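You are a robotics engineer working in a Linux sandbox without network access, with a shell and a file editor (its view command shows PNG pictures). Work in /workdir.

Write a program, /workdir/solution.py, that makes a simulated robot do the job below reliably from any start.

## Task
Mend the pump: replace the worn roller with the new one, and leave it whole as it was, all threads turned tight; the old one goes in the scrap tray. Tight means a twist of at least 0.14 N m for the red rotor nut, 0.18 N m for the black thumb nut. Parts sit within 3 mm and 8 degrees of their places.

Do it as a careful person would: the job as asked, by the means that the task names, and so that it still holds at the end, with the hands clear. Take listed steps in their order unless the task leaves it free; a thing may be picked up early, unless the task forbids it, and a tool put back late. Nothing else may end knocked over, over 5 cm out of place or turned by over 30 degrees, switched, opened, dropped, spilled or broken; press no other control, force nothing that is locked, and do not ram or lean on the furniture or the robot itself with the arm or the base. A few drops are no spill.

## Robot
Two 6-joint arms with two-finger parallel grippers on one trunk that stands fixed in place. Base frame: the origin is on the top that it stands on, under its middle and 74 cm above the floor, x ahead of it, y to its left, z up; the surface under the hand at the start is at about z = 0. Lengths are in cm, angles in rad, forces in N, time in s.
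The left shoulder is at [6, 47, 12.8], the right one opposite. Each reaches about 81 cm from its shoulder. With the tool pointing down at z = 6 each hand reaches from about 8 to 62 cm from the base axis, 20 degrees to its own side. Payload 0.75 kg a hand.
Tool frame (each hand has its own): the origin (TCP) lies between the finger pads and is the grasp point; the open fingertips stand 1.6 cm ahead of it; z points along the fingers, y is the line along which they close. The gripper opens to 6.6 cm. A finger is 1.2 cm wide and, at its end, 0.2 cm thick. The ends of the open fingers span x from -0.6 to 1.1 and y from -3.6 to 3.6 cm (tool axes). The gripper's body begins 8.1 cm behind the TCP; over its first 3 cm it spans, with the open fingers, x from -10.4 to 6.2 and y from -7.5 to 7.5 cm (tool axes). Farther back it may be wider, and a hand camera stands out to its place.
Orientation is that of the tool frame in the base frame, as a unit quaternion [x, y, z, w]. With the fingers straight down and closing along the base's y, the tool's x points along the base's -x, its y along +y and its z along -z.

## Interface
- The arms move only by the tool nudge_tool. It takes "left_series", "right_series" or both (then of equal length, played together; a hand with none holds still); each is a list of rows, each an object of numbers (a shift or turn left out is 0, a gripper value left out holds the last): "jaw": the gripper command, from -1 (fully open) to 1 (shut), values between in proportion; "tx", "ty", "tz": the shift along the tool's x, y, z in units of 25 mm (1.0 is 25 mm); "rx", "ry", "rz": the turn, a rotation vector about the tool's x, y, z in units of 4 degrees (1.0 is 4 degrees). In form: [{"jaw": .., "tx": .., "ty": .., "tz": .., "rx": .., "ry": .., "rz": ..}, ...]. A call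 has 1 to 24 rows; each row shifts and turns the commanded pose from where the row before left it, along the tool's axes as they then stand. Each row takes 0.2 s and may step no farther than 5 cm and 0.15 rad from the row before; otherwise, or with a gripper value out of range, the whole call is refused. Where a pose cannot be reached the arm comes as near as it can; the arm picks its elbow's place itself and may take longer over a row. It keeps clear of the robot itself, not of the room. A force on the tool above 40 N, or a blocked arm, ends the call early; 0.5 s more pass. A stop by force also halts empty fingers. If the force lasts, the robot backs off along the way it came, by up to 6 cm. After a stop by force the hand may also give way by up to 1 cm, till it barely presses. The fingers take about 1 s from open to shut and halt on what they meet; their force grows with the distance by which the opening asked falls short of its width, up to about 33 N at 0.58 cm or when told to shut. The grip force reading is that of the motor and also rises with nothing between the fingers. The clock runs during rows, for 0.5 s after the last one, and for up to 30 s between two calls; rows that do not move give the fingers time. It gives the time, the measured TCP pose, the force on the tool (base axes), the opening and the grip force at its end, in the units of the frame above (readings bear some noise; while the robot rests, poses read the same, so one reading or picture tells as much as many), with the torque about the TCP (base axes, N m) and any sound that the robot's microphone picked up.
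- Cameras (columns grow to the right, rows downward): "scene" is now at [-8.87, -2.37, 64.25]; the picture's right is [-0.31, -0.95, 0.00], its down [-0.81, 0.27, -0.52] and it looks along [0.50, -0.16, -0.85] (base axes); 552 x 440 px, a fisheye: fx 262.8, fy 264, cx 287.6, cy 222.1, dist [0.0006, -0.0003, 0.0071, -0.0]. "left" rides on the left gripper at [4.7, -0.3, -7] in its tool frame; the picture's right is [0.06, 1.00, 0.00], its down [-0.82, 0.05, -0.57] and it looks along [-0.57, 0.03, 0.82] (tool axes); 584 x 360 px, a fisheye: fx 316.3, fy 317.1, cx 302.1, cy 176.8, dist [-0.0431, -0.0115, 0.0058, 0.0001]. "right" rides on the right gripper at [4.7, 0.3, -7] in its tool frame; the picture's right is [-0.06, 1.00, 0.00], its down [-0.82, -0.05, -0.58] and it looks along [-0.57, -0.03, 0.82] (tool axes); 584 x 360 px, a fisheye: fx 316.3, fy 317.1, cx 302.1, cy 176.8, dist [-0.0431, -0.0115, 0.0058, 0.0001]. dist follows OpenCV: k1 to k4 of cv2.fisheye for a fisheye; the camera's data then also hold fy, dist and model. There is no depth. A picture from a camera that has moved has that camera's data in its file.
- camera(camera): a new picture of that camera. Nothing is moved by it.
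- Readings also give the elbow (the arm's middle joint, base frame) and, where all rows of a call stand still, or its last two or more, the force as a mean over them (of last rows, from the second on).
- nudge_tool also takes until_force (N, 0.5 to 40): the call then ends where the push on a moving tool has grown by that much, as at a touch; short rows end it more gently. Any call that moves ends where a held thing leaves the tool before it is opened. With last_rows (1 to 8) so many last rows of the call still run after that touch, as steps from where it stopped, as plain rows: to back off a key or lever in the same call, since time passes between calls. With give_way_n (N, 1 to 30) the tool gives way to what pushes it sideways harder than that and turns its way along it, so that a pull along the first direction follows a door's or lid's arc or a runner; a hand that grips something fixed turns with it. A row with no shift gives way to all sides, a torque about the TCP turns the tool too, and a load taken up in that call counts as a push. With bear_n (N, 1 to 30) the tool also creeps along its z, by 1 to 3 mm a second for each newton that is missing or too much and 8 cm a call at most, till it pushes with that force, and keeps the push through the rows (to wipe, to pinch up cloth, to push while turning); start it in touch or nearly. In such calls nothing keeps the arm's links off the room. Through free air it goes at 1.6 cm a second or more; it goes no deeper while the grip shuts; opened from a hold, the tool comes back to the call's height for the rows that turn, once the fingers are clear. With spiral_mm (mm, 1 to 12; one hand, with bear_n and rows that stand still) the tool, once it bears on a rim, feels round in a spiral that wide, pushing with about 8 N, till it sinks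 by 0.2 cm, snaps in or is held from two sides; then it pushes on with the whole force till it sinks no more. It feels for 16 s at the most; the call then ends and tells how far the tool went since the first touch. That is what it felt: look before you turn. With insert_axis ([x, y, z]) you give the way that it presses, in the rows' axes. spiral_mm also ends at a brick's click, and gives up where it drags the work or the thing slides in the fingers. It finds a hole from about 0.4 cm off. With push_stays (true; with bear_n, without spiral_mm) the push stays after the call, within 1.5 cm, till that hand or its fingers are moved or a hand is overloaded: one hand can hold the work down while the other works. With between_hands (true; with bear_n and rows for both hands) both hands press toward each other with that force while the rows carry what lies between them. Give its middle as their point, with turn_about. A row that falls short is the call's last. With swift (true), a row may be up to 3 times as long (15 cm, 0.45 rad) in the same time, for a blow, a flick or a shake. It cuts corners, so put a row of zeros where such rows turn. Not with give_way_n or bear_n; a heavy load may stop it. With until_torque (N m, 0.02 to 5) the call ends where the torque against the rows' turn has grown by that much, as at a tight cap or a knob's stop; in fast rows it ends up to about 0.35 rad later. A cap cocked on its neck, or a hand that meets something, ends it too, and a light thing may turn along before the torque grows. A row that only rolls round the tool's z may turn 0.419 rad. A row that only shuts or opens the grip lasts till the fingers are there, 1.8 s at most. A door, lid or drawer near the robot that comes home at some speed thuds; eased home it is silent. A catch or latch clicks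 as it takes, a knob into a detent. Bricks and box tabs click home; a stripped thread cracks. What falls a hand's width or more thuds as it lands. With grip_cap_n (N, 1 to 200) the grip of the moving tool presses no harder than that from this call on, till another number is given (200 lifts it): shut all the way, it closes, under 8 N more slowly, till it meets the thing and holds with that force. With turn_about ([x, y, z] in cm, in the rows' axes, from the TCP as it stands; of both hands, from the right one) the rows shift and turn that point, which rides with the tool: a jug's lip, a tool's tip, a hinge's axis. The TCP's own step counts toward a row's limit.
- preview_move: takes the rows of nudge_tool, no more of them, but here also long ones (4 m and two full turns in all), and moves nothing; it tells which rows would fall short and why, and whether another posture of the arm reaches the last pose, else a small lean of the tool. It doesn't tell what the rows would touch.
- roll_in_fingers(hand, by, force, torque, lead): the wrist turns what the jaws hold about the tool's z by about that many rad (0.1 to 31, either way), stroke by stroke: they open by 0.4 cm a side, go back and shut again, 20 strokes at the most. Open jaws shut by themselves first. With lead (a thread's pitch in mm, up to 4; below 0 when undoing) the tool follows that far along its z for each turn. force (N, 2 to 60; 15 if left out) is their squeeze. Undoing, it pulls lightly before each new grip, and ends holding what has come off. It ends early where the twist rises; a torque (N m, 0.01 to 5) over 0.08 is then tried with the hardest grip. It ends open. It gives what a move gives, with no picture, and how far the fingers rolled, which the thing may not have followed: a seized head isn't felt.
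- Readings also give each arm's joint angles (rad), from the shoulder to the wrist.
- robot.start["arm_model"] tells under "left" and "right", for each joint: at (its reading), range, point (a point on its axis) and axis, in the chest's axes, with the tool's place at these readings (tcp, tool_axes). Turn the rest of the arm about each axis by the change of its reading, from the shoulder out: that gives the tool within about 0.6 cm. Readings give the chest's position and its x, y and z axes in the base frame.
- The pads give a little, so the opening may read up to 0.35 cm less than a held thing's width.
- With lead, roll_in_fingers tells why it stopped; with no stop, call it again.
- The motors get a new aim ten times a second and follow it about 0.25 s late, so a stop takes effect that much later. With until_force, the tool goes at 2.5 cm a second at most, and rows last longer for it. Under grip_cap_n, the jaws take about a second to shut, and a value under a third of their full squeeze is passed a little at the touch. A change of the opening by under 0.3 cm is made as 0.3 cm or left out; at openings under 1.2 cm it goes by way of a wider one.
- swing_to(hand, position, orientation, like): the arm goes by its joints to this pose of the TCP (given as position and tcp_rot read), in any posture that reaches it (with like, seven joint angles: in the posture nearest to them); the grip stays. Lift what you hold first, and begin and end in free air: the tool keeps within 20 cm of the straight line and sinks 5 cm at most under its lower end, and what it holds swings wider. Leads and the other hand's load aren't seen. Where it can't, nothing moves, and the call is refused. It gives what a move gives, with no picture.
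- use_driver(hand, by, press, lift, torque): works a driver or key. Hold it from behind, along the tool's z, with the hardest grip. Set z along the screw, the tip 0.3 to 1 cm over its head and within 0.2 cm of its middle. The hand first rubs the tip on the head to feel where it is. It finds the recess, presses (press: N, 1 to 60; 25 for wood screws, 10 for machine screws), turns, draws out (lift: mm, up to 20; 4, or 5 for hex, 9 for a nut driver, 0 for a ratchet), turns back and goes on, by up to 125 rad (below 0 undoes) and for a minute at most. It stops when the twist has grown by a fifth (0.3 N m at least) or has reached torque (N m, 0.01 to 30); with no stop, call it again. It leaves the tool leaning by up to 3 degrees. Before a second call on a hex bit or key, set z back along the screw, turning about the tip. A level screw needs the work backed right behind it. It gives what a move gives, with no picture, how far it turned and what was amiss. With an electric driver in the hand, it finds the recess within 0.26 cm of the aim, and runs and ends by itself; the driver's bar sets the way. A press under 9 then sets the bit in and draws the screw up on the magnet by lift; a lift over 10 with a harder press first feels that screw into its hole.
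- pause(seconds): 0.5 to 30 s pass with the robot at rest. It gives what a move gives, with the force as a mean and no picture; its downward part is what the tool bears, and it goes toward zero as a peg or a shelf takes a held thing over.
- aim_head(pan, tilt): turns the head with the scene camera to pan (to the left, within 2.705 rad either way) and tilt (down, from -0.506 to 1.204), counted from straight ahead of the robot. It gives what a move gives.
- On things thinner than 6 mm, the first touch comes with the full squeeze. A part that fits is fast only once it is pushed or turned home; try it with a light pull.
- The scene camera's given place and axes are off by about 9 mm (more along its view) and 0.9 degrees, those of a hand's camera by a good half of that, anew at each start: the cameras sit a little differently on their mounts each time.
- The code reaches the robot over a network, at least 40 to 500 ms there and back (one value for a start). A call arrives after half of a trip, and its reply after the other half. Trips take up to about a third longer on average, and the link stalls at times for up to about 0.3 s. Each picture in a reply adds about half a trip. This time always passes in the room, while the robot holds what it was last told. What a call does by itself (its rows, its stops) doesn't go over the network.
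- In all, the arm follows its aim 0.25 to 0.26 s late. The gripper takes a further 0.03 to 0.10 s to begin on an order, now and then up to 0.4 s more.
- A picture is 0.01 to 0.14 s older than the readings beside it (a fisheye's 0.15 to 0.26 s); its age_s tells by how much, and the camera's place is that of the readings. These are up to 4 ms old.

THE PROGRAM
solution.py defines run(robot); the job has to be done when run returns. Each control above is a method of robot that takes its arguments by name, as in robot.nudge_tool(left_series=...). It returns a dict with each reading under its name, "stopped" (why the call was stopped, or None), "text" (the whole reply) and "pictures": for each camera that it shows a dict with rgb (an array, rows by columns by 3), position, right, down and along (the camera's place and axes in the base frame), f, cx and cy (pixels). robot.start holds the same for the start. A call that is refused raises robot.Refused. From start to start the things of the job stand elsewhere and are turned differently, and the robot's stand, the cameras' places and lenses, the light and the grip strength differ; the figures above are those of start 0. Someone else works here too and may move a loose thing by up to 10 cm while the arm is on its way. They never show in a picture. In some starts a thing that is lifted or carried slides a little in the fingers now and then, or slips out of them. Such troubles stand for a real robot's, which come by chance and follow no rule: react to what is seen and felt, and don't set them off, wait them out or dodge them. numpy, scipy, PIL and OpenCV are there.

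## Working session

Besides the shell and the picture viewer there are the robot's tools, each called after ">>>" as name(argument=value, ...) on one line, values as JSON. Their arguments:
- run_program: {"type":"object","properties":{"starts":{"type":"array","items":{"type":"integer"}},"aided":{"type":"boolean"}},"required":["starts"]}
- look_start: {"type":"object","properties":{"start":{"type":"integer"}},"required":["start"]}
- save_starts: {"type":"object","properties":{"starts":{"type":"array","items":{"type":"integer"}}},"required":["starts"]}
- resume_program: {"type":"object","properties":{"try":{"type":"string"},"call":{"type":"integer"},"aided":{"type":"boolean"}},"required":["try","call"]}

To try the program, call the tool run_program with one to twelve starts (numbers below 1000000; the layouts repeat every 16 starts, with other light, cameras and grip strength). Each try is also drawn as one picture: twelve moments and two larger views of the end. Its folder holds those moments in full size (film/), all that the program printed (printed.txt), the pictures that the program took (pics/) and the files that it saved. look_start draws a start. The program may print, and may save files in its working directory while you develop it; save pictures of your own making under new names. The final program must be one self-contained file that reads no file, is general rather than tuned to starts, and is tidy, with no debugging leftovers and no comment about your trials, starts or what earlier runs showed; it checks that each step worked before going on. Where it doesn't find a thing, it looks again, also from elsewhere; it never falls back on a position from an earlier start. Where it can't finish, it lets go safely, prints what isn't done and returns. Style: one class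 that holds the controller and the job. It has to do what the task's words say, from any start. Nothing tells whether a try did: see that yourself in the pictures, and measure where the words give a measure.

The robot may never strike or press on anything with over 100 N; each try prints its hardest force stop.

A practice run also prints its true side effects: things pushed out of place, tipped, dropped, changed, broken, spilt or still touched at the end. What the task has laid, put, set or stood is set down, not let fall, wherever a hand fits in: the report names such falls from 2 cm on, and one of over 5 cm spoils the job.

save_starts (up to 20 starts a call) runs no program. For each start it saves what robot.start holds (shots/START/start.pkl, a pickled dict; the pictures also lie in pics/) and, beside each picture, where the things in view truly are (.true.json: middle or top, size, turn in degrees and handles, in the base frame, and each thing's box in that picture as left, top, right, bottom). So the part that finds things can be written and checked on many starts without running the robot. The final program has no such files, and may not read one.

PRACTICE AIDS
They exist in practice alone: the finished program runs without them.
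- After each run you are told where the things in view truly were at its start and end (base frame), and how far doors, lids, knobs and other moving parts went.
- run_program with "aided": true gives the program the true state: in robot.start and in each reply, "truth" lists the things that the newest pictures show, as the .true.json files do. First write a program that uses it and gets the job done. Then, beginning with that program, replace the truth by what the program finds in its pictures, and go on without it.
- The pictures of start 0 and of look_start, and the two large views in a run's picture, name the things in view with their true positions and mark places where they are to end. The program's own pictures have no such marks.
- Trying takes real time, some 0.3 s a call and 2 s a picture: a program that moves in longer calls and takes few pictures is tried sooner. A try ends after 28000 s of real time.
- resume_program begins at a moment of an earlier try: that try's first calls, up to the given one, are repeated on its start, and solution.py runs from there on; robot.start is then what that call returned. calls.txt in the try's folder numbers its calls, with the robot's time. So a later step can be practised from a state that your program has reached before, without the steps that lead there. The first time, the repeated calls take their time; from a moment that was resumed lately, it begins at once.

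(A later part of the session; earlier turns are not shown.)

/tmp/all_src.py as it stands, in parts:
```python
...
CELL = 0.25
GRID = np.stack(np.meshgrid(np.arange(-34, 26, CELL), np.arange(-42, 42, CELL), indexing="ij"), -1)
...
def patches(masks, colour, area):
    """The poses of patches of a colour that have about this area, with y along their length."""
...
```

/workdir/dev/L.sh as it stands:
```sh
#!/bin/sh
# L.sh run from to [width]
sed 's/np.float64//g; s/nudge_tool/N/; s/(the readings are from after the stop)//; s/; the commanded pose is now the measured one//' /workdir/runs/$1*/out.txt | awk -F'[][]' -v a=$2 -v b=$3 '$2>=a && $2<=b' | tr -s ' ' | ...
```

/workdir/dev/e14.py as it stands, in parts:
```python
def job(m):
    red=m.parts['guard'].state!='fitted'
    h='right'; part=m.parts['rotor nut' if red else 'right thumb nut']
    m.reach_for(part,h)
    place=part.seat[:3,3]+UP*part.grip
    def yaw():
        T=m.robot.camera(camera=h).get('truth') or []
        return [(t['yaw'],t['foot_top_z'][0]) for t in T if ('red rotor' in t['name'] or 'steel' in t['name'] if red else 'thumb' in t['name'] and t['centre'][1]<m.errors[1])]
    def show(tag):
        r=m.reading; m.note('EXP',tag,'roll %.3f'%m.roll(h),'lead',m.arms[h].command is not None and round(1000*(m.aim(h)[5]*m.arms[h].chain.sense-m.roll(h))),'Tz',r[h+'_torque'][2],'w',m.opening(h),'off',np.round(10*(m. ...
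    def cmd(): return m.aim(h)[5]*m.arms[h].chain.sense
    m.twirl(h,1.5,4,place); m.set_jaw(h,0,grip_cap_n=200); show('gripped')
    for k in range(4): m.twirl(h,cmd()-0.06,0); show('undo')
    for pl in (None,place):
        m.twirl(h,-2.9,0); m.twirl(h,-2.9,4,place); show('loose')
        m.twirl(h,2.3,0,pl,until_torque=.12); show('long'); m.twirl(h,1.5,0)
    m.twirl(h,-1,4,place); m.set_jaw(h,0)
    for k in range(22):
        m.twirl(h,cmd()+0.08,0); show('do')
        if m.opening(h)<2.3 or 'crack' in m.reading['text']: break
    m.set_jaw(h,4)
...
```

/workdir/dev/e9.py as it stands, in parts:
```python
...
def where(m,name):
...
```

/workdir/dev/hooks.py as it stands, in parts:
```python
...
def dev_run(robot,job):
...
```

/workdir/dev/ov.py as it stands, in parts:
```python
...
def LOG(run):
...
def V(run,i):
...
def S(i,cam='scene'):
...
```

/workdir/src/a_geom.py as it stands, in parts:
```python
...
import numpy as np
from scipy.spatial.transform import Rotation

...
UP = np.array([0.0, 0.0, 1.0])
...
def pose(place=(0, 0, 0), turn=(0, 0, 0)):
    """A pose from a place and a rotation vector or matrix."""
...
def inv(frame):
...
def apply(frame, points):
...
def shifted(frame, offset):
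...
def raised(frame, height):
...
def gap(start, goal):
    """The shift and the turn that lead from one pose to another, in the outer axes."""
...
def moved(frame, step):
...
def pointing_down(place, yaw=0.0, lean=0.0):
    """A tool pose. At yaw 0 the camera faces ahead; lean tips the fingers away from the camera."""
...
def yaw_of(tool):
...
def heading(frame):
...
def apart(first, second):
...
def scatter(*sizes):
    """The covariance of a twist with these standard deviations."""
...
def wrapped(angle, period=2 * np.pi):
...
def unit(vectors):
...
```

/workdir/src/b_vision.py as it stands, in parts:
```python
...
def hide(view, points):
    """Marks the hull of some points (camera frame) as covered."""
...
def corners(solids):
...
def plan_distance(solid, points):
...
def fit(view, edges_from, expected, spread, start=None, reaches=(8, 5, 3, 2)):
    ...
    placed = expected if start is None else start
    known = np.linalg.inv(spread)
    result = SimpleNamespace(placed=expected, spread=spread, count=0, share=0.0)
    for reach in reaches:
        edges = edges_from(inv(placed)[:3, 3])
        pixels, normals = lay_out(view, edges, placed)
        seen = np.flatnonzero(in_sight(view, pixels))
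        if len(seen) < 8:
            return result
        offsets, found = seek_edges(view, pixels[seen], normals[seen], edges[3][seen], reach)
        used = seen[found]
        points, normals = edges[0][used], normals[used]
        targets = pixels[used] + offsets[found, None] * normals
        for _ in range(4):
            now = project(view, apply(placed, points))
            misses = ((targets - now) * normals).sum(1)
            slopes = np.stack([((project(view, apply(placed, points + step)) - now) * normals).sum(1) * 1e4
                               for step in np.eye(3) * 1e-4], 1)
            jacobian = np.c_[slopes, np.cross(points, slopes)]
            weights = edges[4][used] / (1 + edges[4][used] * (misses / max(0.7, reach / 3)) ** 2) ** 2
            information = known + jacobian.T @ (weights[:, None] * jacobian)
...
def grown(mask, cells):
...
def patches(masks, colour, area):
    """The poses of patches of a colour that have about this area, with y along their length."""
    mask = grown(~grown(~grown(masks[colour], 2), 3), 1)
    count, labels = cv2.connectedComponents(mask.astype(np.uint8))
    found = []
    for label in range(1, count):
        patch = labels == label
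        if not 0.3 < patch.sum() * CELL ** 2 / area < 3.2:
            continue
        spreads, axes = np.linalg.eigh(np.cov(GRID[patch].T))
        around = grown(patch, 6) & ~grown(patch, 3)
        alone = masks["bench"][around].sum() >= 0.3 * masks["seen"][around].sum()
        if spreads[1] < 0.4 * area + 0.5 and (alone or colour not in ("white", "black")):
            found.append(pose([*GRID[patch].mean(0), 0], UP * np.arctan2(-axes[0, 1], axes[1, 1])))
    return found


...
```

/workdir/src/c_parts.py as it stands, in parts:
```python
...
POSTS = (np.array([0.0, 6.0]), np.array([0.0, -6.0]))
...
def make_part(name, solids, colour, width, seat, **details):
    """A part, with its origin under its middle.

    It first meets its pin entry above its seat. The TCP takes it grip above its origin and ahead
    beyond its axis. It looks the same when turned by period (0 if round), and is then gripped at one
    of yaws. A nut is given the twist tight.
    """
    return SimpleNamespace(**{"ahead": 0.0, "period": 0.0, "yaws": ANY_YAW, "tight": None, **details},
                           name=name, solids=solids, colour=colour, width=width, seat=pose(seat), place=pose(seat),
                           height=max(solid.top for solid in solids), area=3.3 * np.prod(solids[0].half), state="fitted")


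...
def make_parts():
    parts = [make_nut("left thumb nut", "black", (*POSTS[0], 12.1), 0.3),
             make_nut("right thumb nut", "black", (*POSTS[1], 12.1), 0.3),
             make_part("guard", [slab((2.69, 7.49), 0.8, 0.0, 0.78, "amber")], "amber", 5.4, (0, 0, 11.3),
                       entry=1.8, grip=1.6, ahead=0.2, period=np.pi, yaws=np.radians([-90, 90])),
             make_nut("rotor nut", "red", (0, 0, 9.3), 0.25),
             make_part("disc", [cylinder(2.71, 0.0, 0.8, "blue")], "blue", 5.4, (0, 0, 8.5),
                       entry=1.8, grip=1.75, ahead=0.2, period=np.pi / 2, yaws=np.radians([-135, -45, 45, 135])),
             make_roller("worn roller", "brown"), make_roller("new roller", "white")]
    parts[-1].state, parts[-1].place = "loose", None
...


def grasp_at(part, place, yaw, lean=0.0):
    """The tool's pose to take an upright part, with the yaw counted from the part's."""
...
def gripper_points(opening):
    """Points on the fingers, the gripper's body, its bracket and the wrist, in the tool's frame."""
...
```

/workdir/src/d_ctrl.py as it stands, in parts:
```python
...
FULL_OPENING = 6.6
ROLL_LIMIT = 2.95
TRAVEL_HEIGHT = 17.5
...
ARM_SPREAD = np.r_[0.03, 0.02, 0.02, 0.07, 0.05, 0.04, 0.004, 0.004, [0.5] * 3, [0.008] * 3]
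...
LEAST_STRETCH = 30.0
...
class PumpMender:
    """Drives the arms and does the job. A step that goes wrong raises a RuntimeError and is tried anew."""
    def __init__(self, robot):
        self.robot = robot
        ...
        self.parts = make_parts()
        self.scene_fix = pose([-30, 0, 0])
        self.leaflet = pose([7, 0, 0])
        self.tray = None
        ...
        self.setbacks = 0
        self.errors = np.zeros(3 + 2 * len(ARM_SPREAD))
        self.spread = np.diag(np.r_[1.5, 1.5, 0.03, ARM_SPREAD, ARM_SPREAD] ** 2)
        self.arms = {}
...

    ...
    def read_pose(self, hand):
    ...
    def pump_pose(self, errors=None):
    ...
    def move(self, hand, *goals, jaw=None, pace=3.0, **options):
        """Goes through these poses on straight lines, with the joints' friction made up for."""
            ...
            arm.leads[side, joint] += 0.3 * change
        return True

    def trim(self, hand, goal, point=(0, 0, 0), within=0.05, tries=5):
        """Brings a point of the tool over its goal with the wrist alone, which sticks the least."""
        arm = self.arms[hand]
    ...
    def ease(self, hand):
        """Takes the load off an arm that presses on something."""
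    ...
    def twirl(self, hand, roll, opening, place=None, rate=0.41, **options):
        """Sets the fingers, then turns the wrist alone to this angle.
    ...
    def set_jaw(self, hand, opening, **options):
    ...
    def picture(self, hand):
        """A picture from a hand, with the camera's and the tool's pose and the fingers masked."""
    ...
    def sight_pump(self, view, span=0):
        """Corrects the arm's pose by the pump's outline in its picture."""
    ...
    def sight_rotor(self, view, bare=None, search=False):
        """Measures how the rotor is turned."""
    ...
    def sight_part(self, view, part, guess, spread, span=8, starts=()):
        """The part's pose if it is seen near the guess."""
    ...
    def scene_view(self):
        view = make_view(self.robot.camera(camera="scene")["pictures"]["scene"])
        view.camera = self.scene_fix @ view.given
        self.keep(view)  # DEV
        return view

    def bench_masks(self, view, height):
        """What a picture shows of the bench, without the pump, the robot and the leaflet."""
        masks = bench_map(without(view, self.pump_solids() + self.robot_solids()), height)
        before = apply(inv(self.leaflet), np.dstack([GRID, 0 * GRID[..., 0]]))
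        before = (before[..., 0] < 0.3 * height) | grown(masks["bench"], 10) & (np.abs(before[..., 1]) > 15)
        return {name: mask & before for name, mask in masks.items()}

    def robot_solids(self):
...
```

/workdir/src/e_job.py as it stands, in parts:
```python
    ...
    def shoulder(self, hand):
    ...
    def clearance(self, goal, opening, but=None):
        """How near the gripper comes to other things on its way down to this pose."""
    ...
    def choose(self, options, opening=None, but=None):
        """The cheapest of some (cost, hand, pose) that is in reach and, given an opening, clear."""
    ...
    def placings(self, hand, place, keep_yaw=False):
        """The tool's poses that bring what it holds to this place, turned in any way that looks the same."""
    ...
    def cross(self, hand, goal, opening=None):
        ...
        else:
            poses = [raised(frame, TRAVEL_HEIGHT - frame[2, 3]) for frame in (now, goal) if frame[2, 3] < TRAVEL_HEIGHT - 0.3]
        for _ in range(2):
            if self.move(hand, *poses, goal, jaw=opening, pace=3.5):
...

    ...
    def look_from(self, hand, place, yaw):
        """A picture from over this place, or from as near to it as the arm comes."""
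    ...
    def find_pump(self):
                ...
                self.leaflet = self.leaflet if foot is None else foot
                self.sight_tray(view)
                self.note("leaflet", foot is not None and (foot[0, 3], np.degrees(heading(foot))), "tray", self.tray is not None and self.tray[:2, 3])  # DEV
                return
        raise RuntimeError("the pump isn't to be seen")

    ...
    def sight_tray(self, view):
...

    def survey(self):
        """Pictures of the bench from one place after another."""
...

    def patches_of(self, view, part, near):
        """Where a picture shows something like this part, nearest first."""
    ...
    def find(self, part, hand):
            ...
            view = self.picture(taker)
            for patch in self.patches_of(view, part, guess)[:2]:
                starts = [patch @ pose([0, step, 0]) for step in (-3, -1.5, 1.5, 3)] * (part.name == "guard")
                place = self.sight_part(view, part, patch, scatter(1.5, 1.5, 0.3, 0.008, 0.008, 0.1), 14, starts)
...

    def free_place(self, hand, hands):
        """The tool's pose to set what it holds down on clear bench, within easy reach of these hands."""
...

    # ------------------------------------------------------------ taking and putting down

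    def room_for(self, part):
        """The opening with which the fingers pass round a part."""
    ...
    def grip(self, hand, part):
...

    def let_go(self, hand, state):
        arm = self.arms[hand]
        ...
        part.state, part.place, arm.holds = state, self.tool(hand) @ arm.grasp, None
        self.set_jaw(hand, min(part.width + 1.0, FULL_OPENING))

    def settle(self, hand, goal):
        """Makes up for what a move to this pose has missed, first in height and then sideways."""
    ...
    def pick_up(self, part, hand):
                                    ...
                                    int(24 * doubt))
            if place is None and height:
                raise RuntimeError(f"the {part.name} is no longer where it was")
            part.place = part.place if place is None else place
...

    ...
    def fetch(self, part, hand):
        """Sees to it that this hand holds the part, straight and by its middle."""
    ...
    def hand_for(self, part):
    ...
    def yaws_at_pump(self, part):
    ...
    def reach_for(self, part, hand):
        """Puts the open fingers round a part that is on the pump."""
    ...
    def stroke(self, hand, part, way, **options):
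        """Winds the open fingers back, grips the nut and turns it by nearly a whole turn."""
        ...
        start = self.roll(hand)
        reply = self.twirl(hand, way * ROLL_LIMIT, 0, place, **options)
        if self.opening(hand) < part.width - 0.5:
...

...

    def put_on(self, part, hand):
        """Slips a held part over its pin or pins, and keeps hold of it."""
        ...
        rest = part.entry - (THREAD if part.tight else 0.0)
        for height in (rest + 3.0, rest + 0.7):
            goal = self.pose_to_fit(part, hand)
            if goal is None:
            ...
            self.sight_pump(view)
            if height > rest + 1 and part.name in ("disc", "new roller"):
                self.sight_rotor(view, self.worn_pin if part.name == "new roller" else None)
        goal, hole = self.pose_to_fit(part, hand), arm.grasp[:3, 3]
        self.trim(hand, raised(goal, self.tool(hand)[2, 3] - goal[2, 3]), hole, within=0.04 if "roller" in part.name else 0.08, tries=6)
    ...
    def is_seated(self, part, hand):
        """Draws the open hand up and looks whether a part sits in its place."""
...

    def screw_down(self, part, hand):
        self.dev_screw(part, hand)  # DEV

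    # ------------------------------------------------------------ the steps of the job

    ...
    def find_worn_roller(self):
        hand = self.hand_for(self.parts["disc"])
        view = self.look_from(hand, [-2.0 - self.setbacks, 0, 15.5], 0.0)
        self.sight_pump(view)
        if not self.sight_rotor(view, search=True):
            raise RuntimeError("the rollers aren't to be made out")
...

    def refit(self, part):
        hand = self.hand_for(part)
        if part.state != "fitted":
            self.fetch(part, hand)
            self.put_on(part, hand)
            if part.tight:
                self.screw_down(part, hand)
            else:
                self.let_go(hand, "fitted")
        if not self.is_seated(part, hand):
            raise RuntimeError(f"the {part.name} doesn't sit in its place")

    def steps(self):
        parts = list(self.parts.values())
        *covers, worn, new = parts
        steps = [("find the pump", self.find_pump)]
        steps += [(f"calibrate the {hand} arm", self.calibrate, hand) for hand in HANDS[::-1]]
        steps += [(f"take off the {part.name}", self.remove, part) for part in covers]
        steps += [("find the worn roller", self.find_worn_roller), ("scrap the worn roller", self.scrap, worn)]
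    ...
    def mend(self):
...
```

```bash
cd /workdir/dev; cat >> ov.py <<'E'
def mender(run,state='end'):
    import base64,zlib
    m=PumpMender.__new__(PumpMender); vars(m).update(pickle.loads(zlib.decompress(base64.b64decode(open(glob.glob(f'/workdir/runs/{run}*')[0]+f'/state_{state}.txt').read()))))
    PumpMender.note=lambda s,*a,view=None,fit=None: print(*a); PumpMender.keep=lambda s,v:None
    return m
def at(m,run,i):
    e=LOG(run)[i]; m.reading=e['reading']; m.errors=e['errors']
    for n,(s,p) in e['states'].items(): m.parts[n].state,m.parts[n].place=s,p
    for h,(a,g) in e['holds'].items(): m.arms[h].holds,m.arms[h].grasp=a,g
    return V(run,i)
def maskim(M):
    k=np.zeros(GRID.shape[:2]+(3,),np.uint8); k[M['seen']]=(90,90,90)
    for n,c in (('bench',(60,80,120)),('amber',(255,150,0)),('yellow',(255,255,0)),('white',(255,255,255)),('red',(255,0,0)),('blue',(0,0,255)),('black',(0,60,0)),('brown',(120,60,0))): k[M[n]]=c
    return k[::-1,::-1]
def save(ims,cols,sc=1):
    H=max(i.shape[0] for i in ims); W=max(i.shape[1] for i in ims); ims=[np.pad(i,((0,H-i.shape[0]),(0,W-i.shape[1]),(0,0))) for i in ims]; ims+=[0*ims[0]]*(-len(ims)%cols)
    im=np.vstack([np.hstack(ims[i:i+cols]) for i in range(0,len(ims),cols)]); cv2.imwrite('/workdir/view/a.png',cv2.resize(im,None,fx=sc,fy=sc,interpolation=cv2.INTER_AREA)[...,::-1])
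def dots(v):
    im=v.raw.copy()
    for a,b in v.e.get('fits',[]):
        for P,col in ((a,(255,0,0)),(b,(0,255,0))):
            for p in P: cv2.circle(im,tuple(np.round(p).astype(int).tolist()),1,col,-1)
    return im
E
python3 - <<'E'
from ov import *
R='014_start8'; m=mender(R); ims=[]
for i in (59,61,67):
    v=at(m,R,i); ims+=[v.raw,cv2.resize(maskim(m.bench_masks(v,1.26)),(504,360),interpolation=0)]
    print(v.hand,[p[:2,3] for p in patches(m.bench_masks(v,1.26),'red',m.parts['rotor nut'].area)], m.bench_masks(v,1.26)['red'].sum()*CELL**2)
save(ims,2,.8)
E
```

```text
right [] 3.3125
right [] 3.25
right [array([-13.31, -15.31])] 3.3125
```

View /workdir/view/a.png

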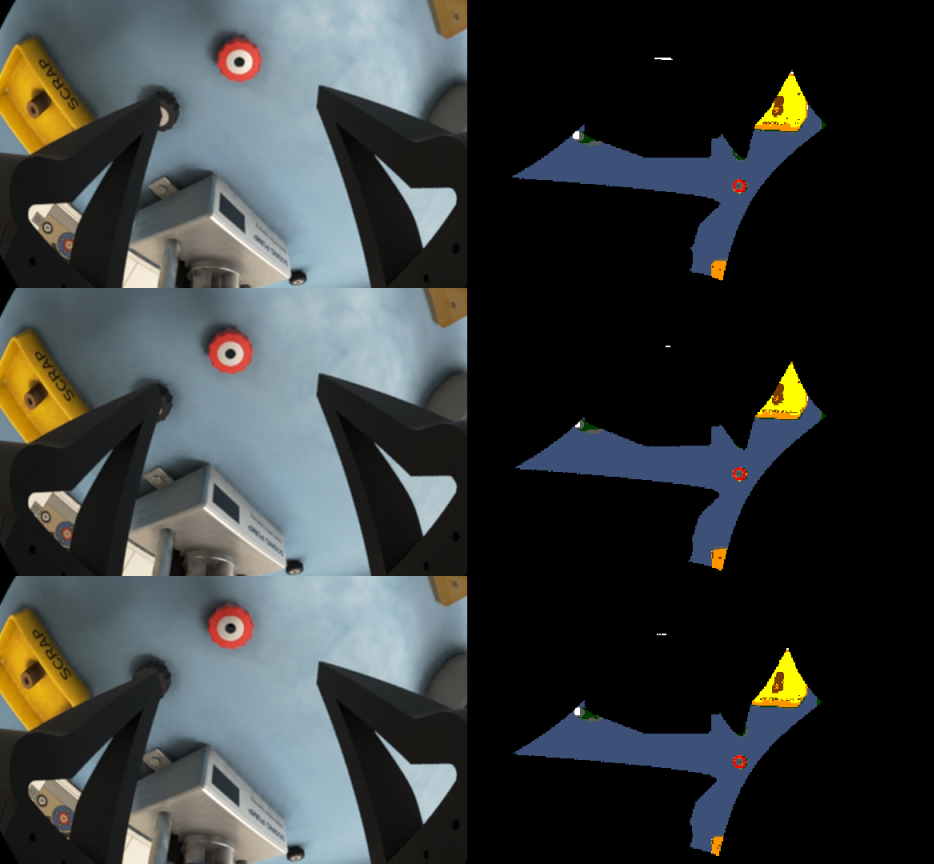

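```bash
cd /workdir
cat > dev/ed.py <<'E'
class F:
    def __init__(s,p): s.p='/workdir/'+p; s.s=open(s.p).read()
    def rep(s,a,b,n=1):
        assert s.s.count(a)==n,(a,s.s.count(a)); s.s=s.s.replace(a,b); return s
    def between(s,a,b,new):
        i=s.s.index(a); j=s.s.index(b,i) if b else len(s.s); s.s=s.s[:i]+new+s.s[j:]; return s
    def __enter__(s): return s
    def __exit__(s,t,*a):
        if t is None: open(s.p,'w').write(s.s)
E
cd dev; python3 - <<'E'
from ed import F
with F('src/a_geom.py') as f:
    f.rep("from scipy.spatial.transform import Rotation","from scipy.ndimage import binary_fill_holes\nfrom scipy.spatial.transform import Rotation")
with F('src/b_vision.py') as f:
    f.rep("mask = grown(~grown(~grown(masks[colour], 2), 3), 1)","mask = grown(~grown(~binary_fill_holes(grown(masks[colour], 2)), 3), 1)")
    f.rep("    return result\n\n\n\ndef match","    return result\n\n\ndef match")
with F('src/c_parts.py') as f:
    f.rep('(*POSTS[0], 12.1), 0.3)','(*POSTS[0], 12.1), 0.18)').rep('(*POSTS[1], 12.1), 0.3)','(*POSTS[1], 12.1), 0.18)').rep('(0, 0, 9.3), 0.25)','(0, 0, 9.3), 0.14)')
    f.rep("A nut is given the twist tight.","A nut is tight from the twist tight on.")
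with F('src/d_ctrl.py') as f:
    f.rep("        self.scene_fix = pose([-30, 0, 0])\n","")
    f.rep("        self.errors = np.zeros(3 + 2 * len(ARM_SPREAD))\n","        self.free = np.zeros(GRID.shape[:2], bool)\n        self.errors = np.r_[30.0, 0.0, 0.0, np.zeros(2 * len(ARM_SPREAD))]\n        self.scene_fix = inv(self.pump_pose())\n")
    f.rep("        return True\n\n\n    def sight_rotor","        return True\n\n    def sight_rotor")
    f.rep('''        view.camera = self.scene_fix @ view.given
''','''        view.camera = self.scene_fix @ view.given
        ball = 6.0 * unit(np.array(list(np.ndindex(3, 3, 3))) - 1.0)
        for hand, arm in self.arms.items():
            tool = self.tool(hand)
            joints = [*apply(inv(self.pump_pose()), [arm.chain.points[0], self.reading[hand + "_elbow"]]),
                      apply(tool, -19 * UP)]
            links = [np.vstack([start + ball, end + ball]) for start, end in zip(joints, joints[1:])]
            load = [apply(tool @ arm.grasp, corners(self.parts[arm.holds].solids))] if arm.holds else []
            for points in links + load + [apply(tool, 1.15 * gripper_points(FULL_OPENING))]:
                hide(view, apply(inv(view.camera), points))
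''')
with F('src/e_job.py') as f:
    f.rep('''            poses = [raised(frame, TRAVEL_HEIGHT - frame[2, 3]) for frame in (now, goal) if frame[2, 3] < TRAVEL_HEIGHT - 0.3]
''','''            start, end = (raised(frame, max(TRAVEL_HEIGHT - frame[2, 3], 0)) for frame in (now, goal))
            middle = moved(start, gap(start, end) / 2)
            away = np.r_[middle[:2, 3] - self.shoulder(hand), 0]
            lacking = LEAST_STRETCH - np.linalg.norm(away)
            poses = [start] * bool(start[2, 3] > now[2, 3] + 0.3) + [shifted(middle, lacking * unit(away))] * bool(lacking > 2)
            poses += [end] * bool(end[2, 3] > goal[2, 3] + 0.3)
''')
    f.rep('''                self.sight_tray(view)
                self.note("leaflet"''','''                self.sight_tray(view)
                self.sight_bench(view)
                self.note("leaflet"''')
    f.rep('''    def survey(self):''','''    def sight_bench(self, view):
        """Notes where the bench is bare."""
        masks = self.bench_masks(view, 0.0)
        self.free = np.where(masks["seen"], masks["bench"], self.free)

    def survey(self):''')
    f.rep('''            for patch in self.patches_of(view, part, guess)[:2]:
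''','''            for patch in self.patches_of(view, part, guess)[:2] + [guess]:
''')
    f.between("    def free_place(","    # ------------------------------------------------------------ taking",'''    def room_at(self, part, yaw):
        """For each place on the bench, how far the part would lie from other things."""
        free = self.free.copy()
        for other in self.parts.values():
            if other.state == "loose" and other.place is not None:
                free &= plan_distance(other.solids[0], apply(inv(other.place), np.dstack([GRID, 0 * self.free]))) > 0.5
        room = cv2.distanceTransform(free.astype(np.uint8), cv2.DIST_L2, 5) * CELL
        ends = np.ptp(part.solids[0].half) / CELL * np.array([-np.sin(yaw), np.cos(yaw)])
        return np.min([np.roll(room, np.round(side * ends).astype(int), (0, 1)) for side in (-1, 0, 1)], 0) - part.width / 2

    def free_place(self, hand, hands):
        """The tool's pose to set what it holds down on bare bench, within easy reach of these hands."""
        part = self.parts[self.arms[hand].holds]
        view = self.scene_view()
        self.sight_tray(view)
        self.sight_bench(view)
        spots, now, options = GRID[::4, ::4].reshape(-1, 2), self.tool(hand)[:2, 3], []
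        stretches = np.array([np.linalg.norm(spots - self.shoulder(other), axis=1) for other in {hand, *hands}])
        handy = (stretches.max(0) < 54) & (stretches.min(0) > LEAST_STRETCH) & (spots[:, 0] > 9 - self.errors[0])
        for yaw in np.radians([0, 45, 90, -45] if part.name == "guard" else [0]):
            room = self.room_at(part, yaw)[::4, ::4].ravel()
            costs = np.linalg.norm(spots - now, axis=1) + 6 * np.maximum(4.0 - room, 0) + np.maximum(spots[:, 0], 0)
            options += [(costs[index] + 3 * abs(yaw), *spots[index], yaw) for index in np.flatnonzero(handy & (room > 1.3))]
        for _, x, y, yaw in sorted(options)[::3][:60]:
            place = pose([x, y, 0], UP * yaw)
            goal = self.choose(self.placings(hand, place, bool(part.period)), self.room_for(part))[1]
            if goal is not None and self.clearance(goal, self.room_for(part)) > 1.0:
                return goal
        raise RuntimeError(f"there is no room for the {part.name}")

''')
    f.rep("if place is None and height:\n                raise RuntimeError(f\"the {part.name} is no longer","if place is None and (height or not self.setbacks):\n                raise RuntimeError(f\"the {part.name} is no longer")
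    f.rep('''        for height in (rest + 3.0, rest + 0.7):
''','''        if part.name in ("disc", "new roller"):
            self.check_rotor(hand, self.worn_pin if part.name == "new roller" else None)
        for height in (rest + 3.0, rest + 0.7):
''')
    f.rep('''            if height > rest + 1 and part.name in ("disc", "new roller"):
                self.sight_rotor(view, self.worn_pin if part.name == "new roller" else None)
''','')
    f.rep('''    def put_on(self''','''    def check_rotor(self, hand, bare=None):
        """Measures how the rotor is turned, from where neither the fingers nor their load hide it."""
        for x in (3.0, 1.5, 4.5):
            view = self.look_from(hand, [x, 0, 16.5], 0.0)
            self.sight_pump(view)
            if self.sight_rotor(view, bare):
                return view
        raise RuntimeError("the rotor isn't to be made out")

    def put_on(self''')
    f.between("    def screw_down(","    # ------------------------------------------------------------ the steps",'''    def turn_rotor_back(self, hand):
        """Turns the rotor, by the disc in the hand, to where it stood at first."""
        yaw = heading(self.rotor)
        if abs(yaw) > 0.035:
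            self.move(hand, pose(turn=-UP * yaw) @ self.tool(hand), pace=0.3)
            self.rotor = np.eye(4)

    def nut_height(self, part, hand):
        """How far the nut between the fingers stands over its seat."""
        place = self.sight_part(self.picture(hand), part, part.place, scatter(0.1, 0.1, 0.2, 0.02, 0.02, 0.01))
        part.place = part.place if place is None else place
        return part.place[2, 3] - part.seat[2, 3]

    def tighten(self, part, hand):
        """Turns a seated nut on in small steps, and tells whether it took well over the twist that it needs."""
        place = part.seat[:3, 3] + UP * part.grip
        self.twirl(hand, self.roll(hand) - np.clip(self.roll(hand) + 1.0, -1.0, 1.0), part.width + 1.1, place)
        self.settle(hand, pointing_down(place, yaw_of(self.tool(hand))))
        self.ease(hand)
        self.grip(hand, part)
        twists, roll = [0.0], self.roll(hand)
        while len(twists) < 14 and np.mean(twists[-2:]) < 2 * part.tight and apart(self.tool(hand), part.seat) < 0.4:
            roll += 0.16 if twists[-1] < part.tight else 0.08
            self.twirl(hand, min(roll, ROLL_LIMIT), 0)
            twists.append(-self.read_pose(hand)[:3, 2] @ self.reading[hand + "_torque"])
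        self.note("   twists", np.round(twists, 2), "off", round(apart(self.tool(hand), part.seat), 2))  # DEV
        self.ease(hand)
        self.set_jaw(hand, part.width + 1.1)
        return np.mean(sorted(twists)[-2:]) > 1.6 * part.tight

    def screw_down(self, part, hand):
        """Runs a nut that rests on its thread down, and tightens it."""
        for _ in range(11):
            stopped = self.stroke(hand, part, 1, grip_cap_n=200, until_torque=0.12)["stopped"]
            if stopped or self.reading[hand + "_torque"][2] > 0.2 or part.place[2, 3] <= part.seat[2, 3]:
                if self.nut_height(part, hand) > 0.2:
                    self.stroke(hand, part, -1) if stopped else None
                elif self.tighten(part, hand):
                    return
        raise RuntimeError(f"the {part.name} doesn't get tight")

''')
    f.rep("reply = self.twirl(hand, way * ROLL_LIMIT, 0, place, **options)","reply = self.twirl(hand, way * ROLL_LIMIT, 0, None if way > 0 else place, **options)")
    f.between("    def refit(","    def steps(",'''    def refit(self, part):
        """Puts a part on the pump, and screws it tight if it is a nut."""
        hand = self.hand_for(part)
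        if part.state != "fitted":
            self.fetch(part, hand)
            self.put_on(part, hand)
            if part.name == "disc":
                self.turn_rotor_back(hand)
            self.let_go(hand, "fitted", keep_shut=bool(part.tight))
        elif part.tight:
            self.reach_for(part, hand)
        if part.tight:
            self.screw_down(part, hand)
        if not self.is_seated(part, hand):
            part.state = part.state if part.tight else "lost"
            raise RuntimeError(f"the {part.name} doesn't sit in its place")

''')
    f.rep("def let_go(self, hand, state):","def let_go(self, hand, state, keep_shut=False):")
    f.rep("        self.set_jaw(hand, min(part.width + 1.0, FULL_OPENING))\n","        if not keep_shut:\n            self.set_jaw(hand, min(part.width + 1.0, FULL_OPENING))\n")
    f.rep('''        view = self.look_from(hand, [-2.0 - self.setbacks, 0, 15.5], 0.0)
        self.sight_pump(view)
        if not self.sight_rotor(view, search=True):''','''        view = self.look_from(hand, [-1.0 + self.setbacks, 0, 15.5], 0.0)
        self.sight_pump(view)
        if not self.sight_rotor(view, search=True):''')
E
cat > e1.py <<'E'
def run(robot): dev_run(robot,lambda m:m.mend())
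E
cat > t16.py <<'E'
from ov import *
class R:
    Refused=KeyError
    def __init__(s,st): s.start=st
    def camera(s,camera): return s.start
    def aim_head(s,**k): return s.start
PumpMender.note=lambda s,*a,view=None,fit=None: None
PumpMender.keep=lambda s,v:None
PumpMender.rest=lambda s,h:None
import time
ims=[]
for i in range(16):
    v=S(i); m=PumpMender(R(v.start)); t=time.time(); m.find_pump()
    c=np.array(v.T['amber pump guard']['centre'][:2]); m.errors[:2]=c
    im=np.zeros(GRID.shape[:2]+(3,),np.uint8); im[m.free]=(60,80,120)
    sv=m.scene_view(); m.scene_view=lambda: sv
    for p in list(m.parts.values())[:5]:
        h=m.hand_for(p); a=m.arms[h]; g=m.choose([(abs(wrapped(y))*.5,h,grasp_at(p,p.seat,y)) for y in m.yaws_at_pump(p)])[1]
        a.holds=p.name; a.grasp=inv(g)@p.seat; p.state='held'; m.tool=lambda hand,g=g:g
        try: goal=m.free_place(h,[h])
        except RuntimeError as e: print(i,e); a.holds=None; continue
        p.place=goal@a.grasp; p.state='loose'; a.holds=None
        im[plan_distance(p.solids[0],apply(inv(p.place),np.dstack([GRID,0*m.free])))<0]={'black':(0,0,0),'amber':(255,150,0),'red':(255,0,0),'blue':(0,0,255)}[p.colour] if p.colour!='black' else (0,255,0)
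    print(i,'%.1fs'%(time.time()-t),m.tray is not None,end='; ')
    ims.append(im[::-1,::-1][20:,10:-10])
save(ims,4)
E
python3 t16.py
```

```text
0 0.7s True; 1 0.7s True; 2 0.6s True; 3 0.7s True; 4 0.6s True; 5 0.7s True; 6 0.6s True; 7 0.6s True; 8 0.6s True; 9 0.6s True; 10 0.6s True; 11 0.6s True; 12 0.7s True; 13 0.6s False; 14 0.6s True; 15 0.6s True; 
```

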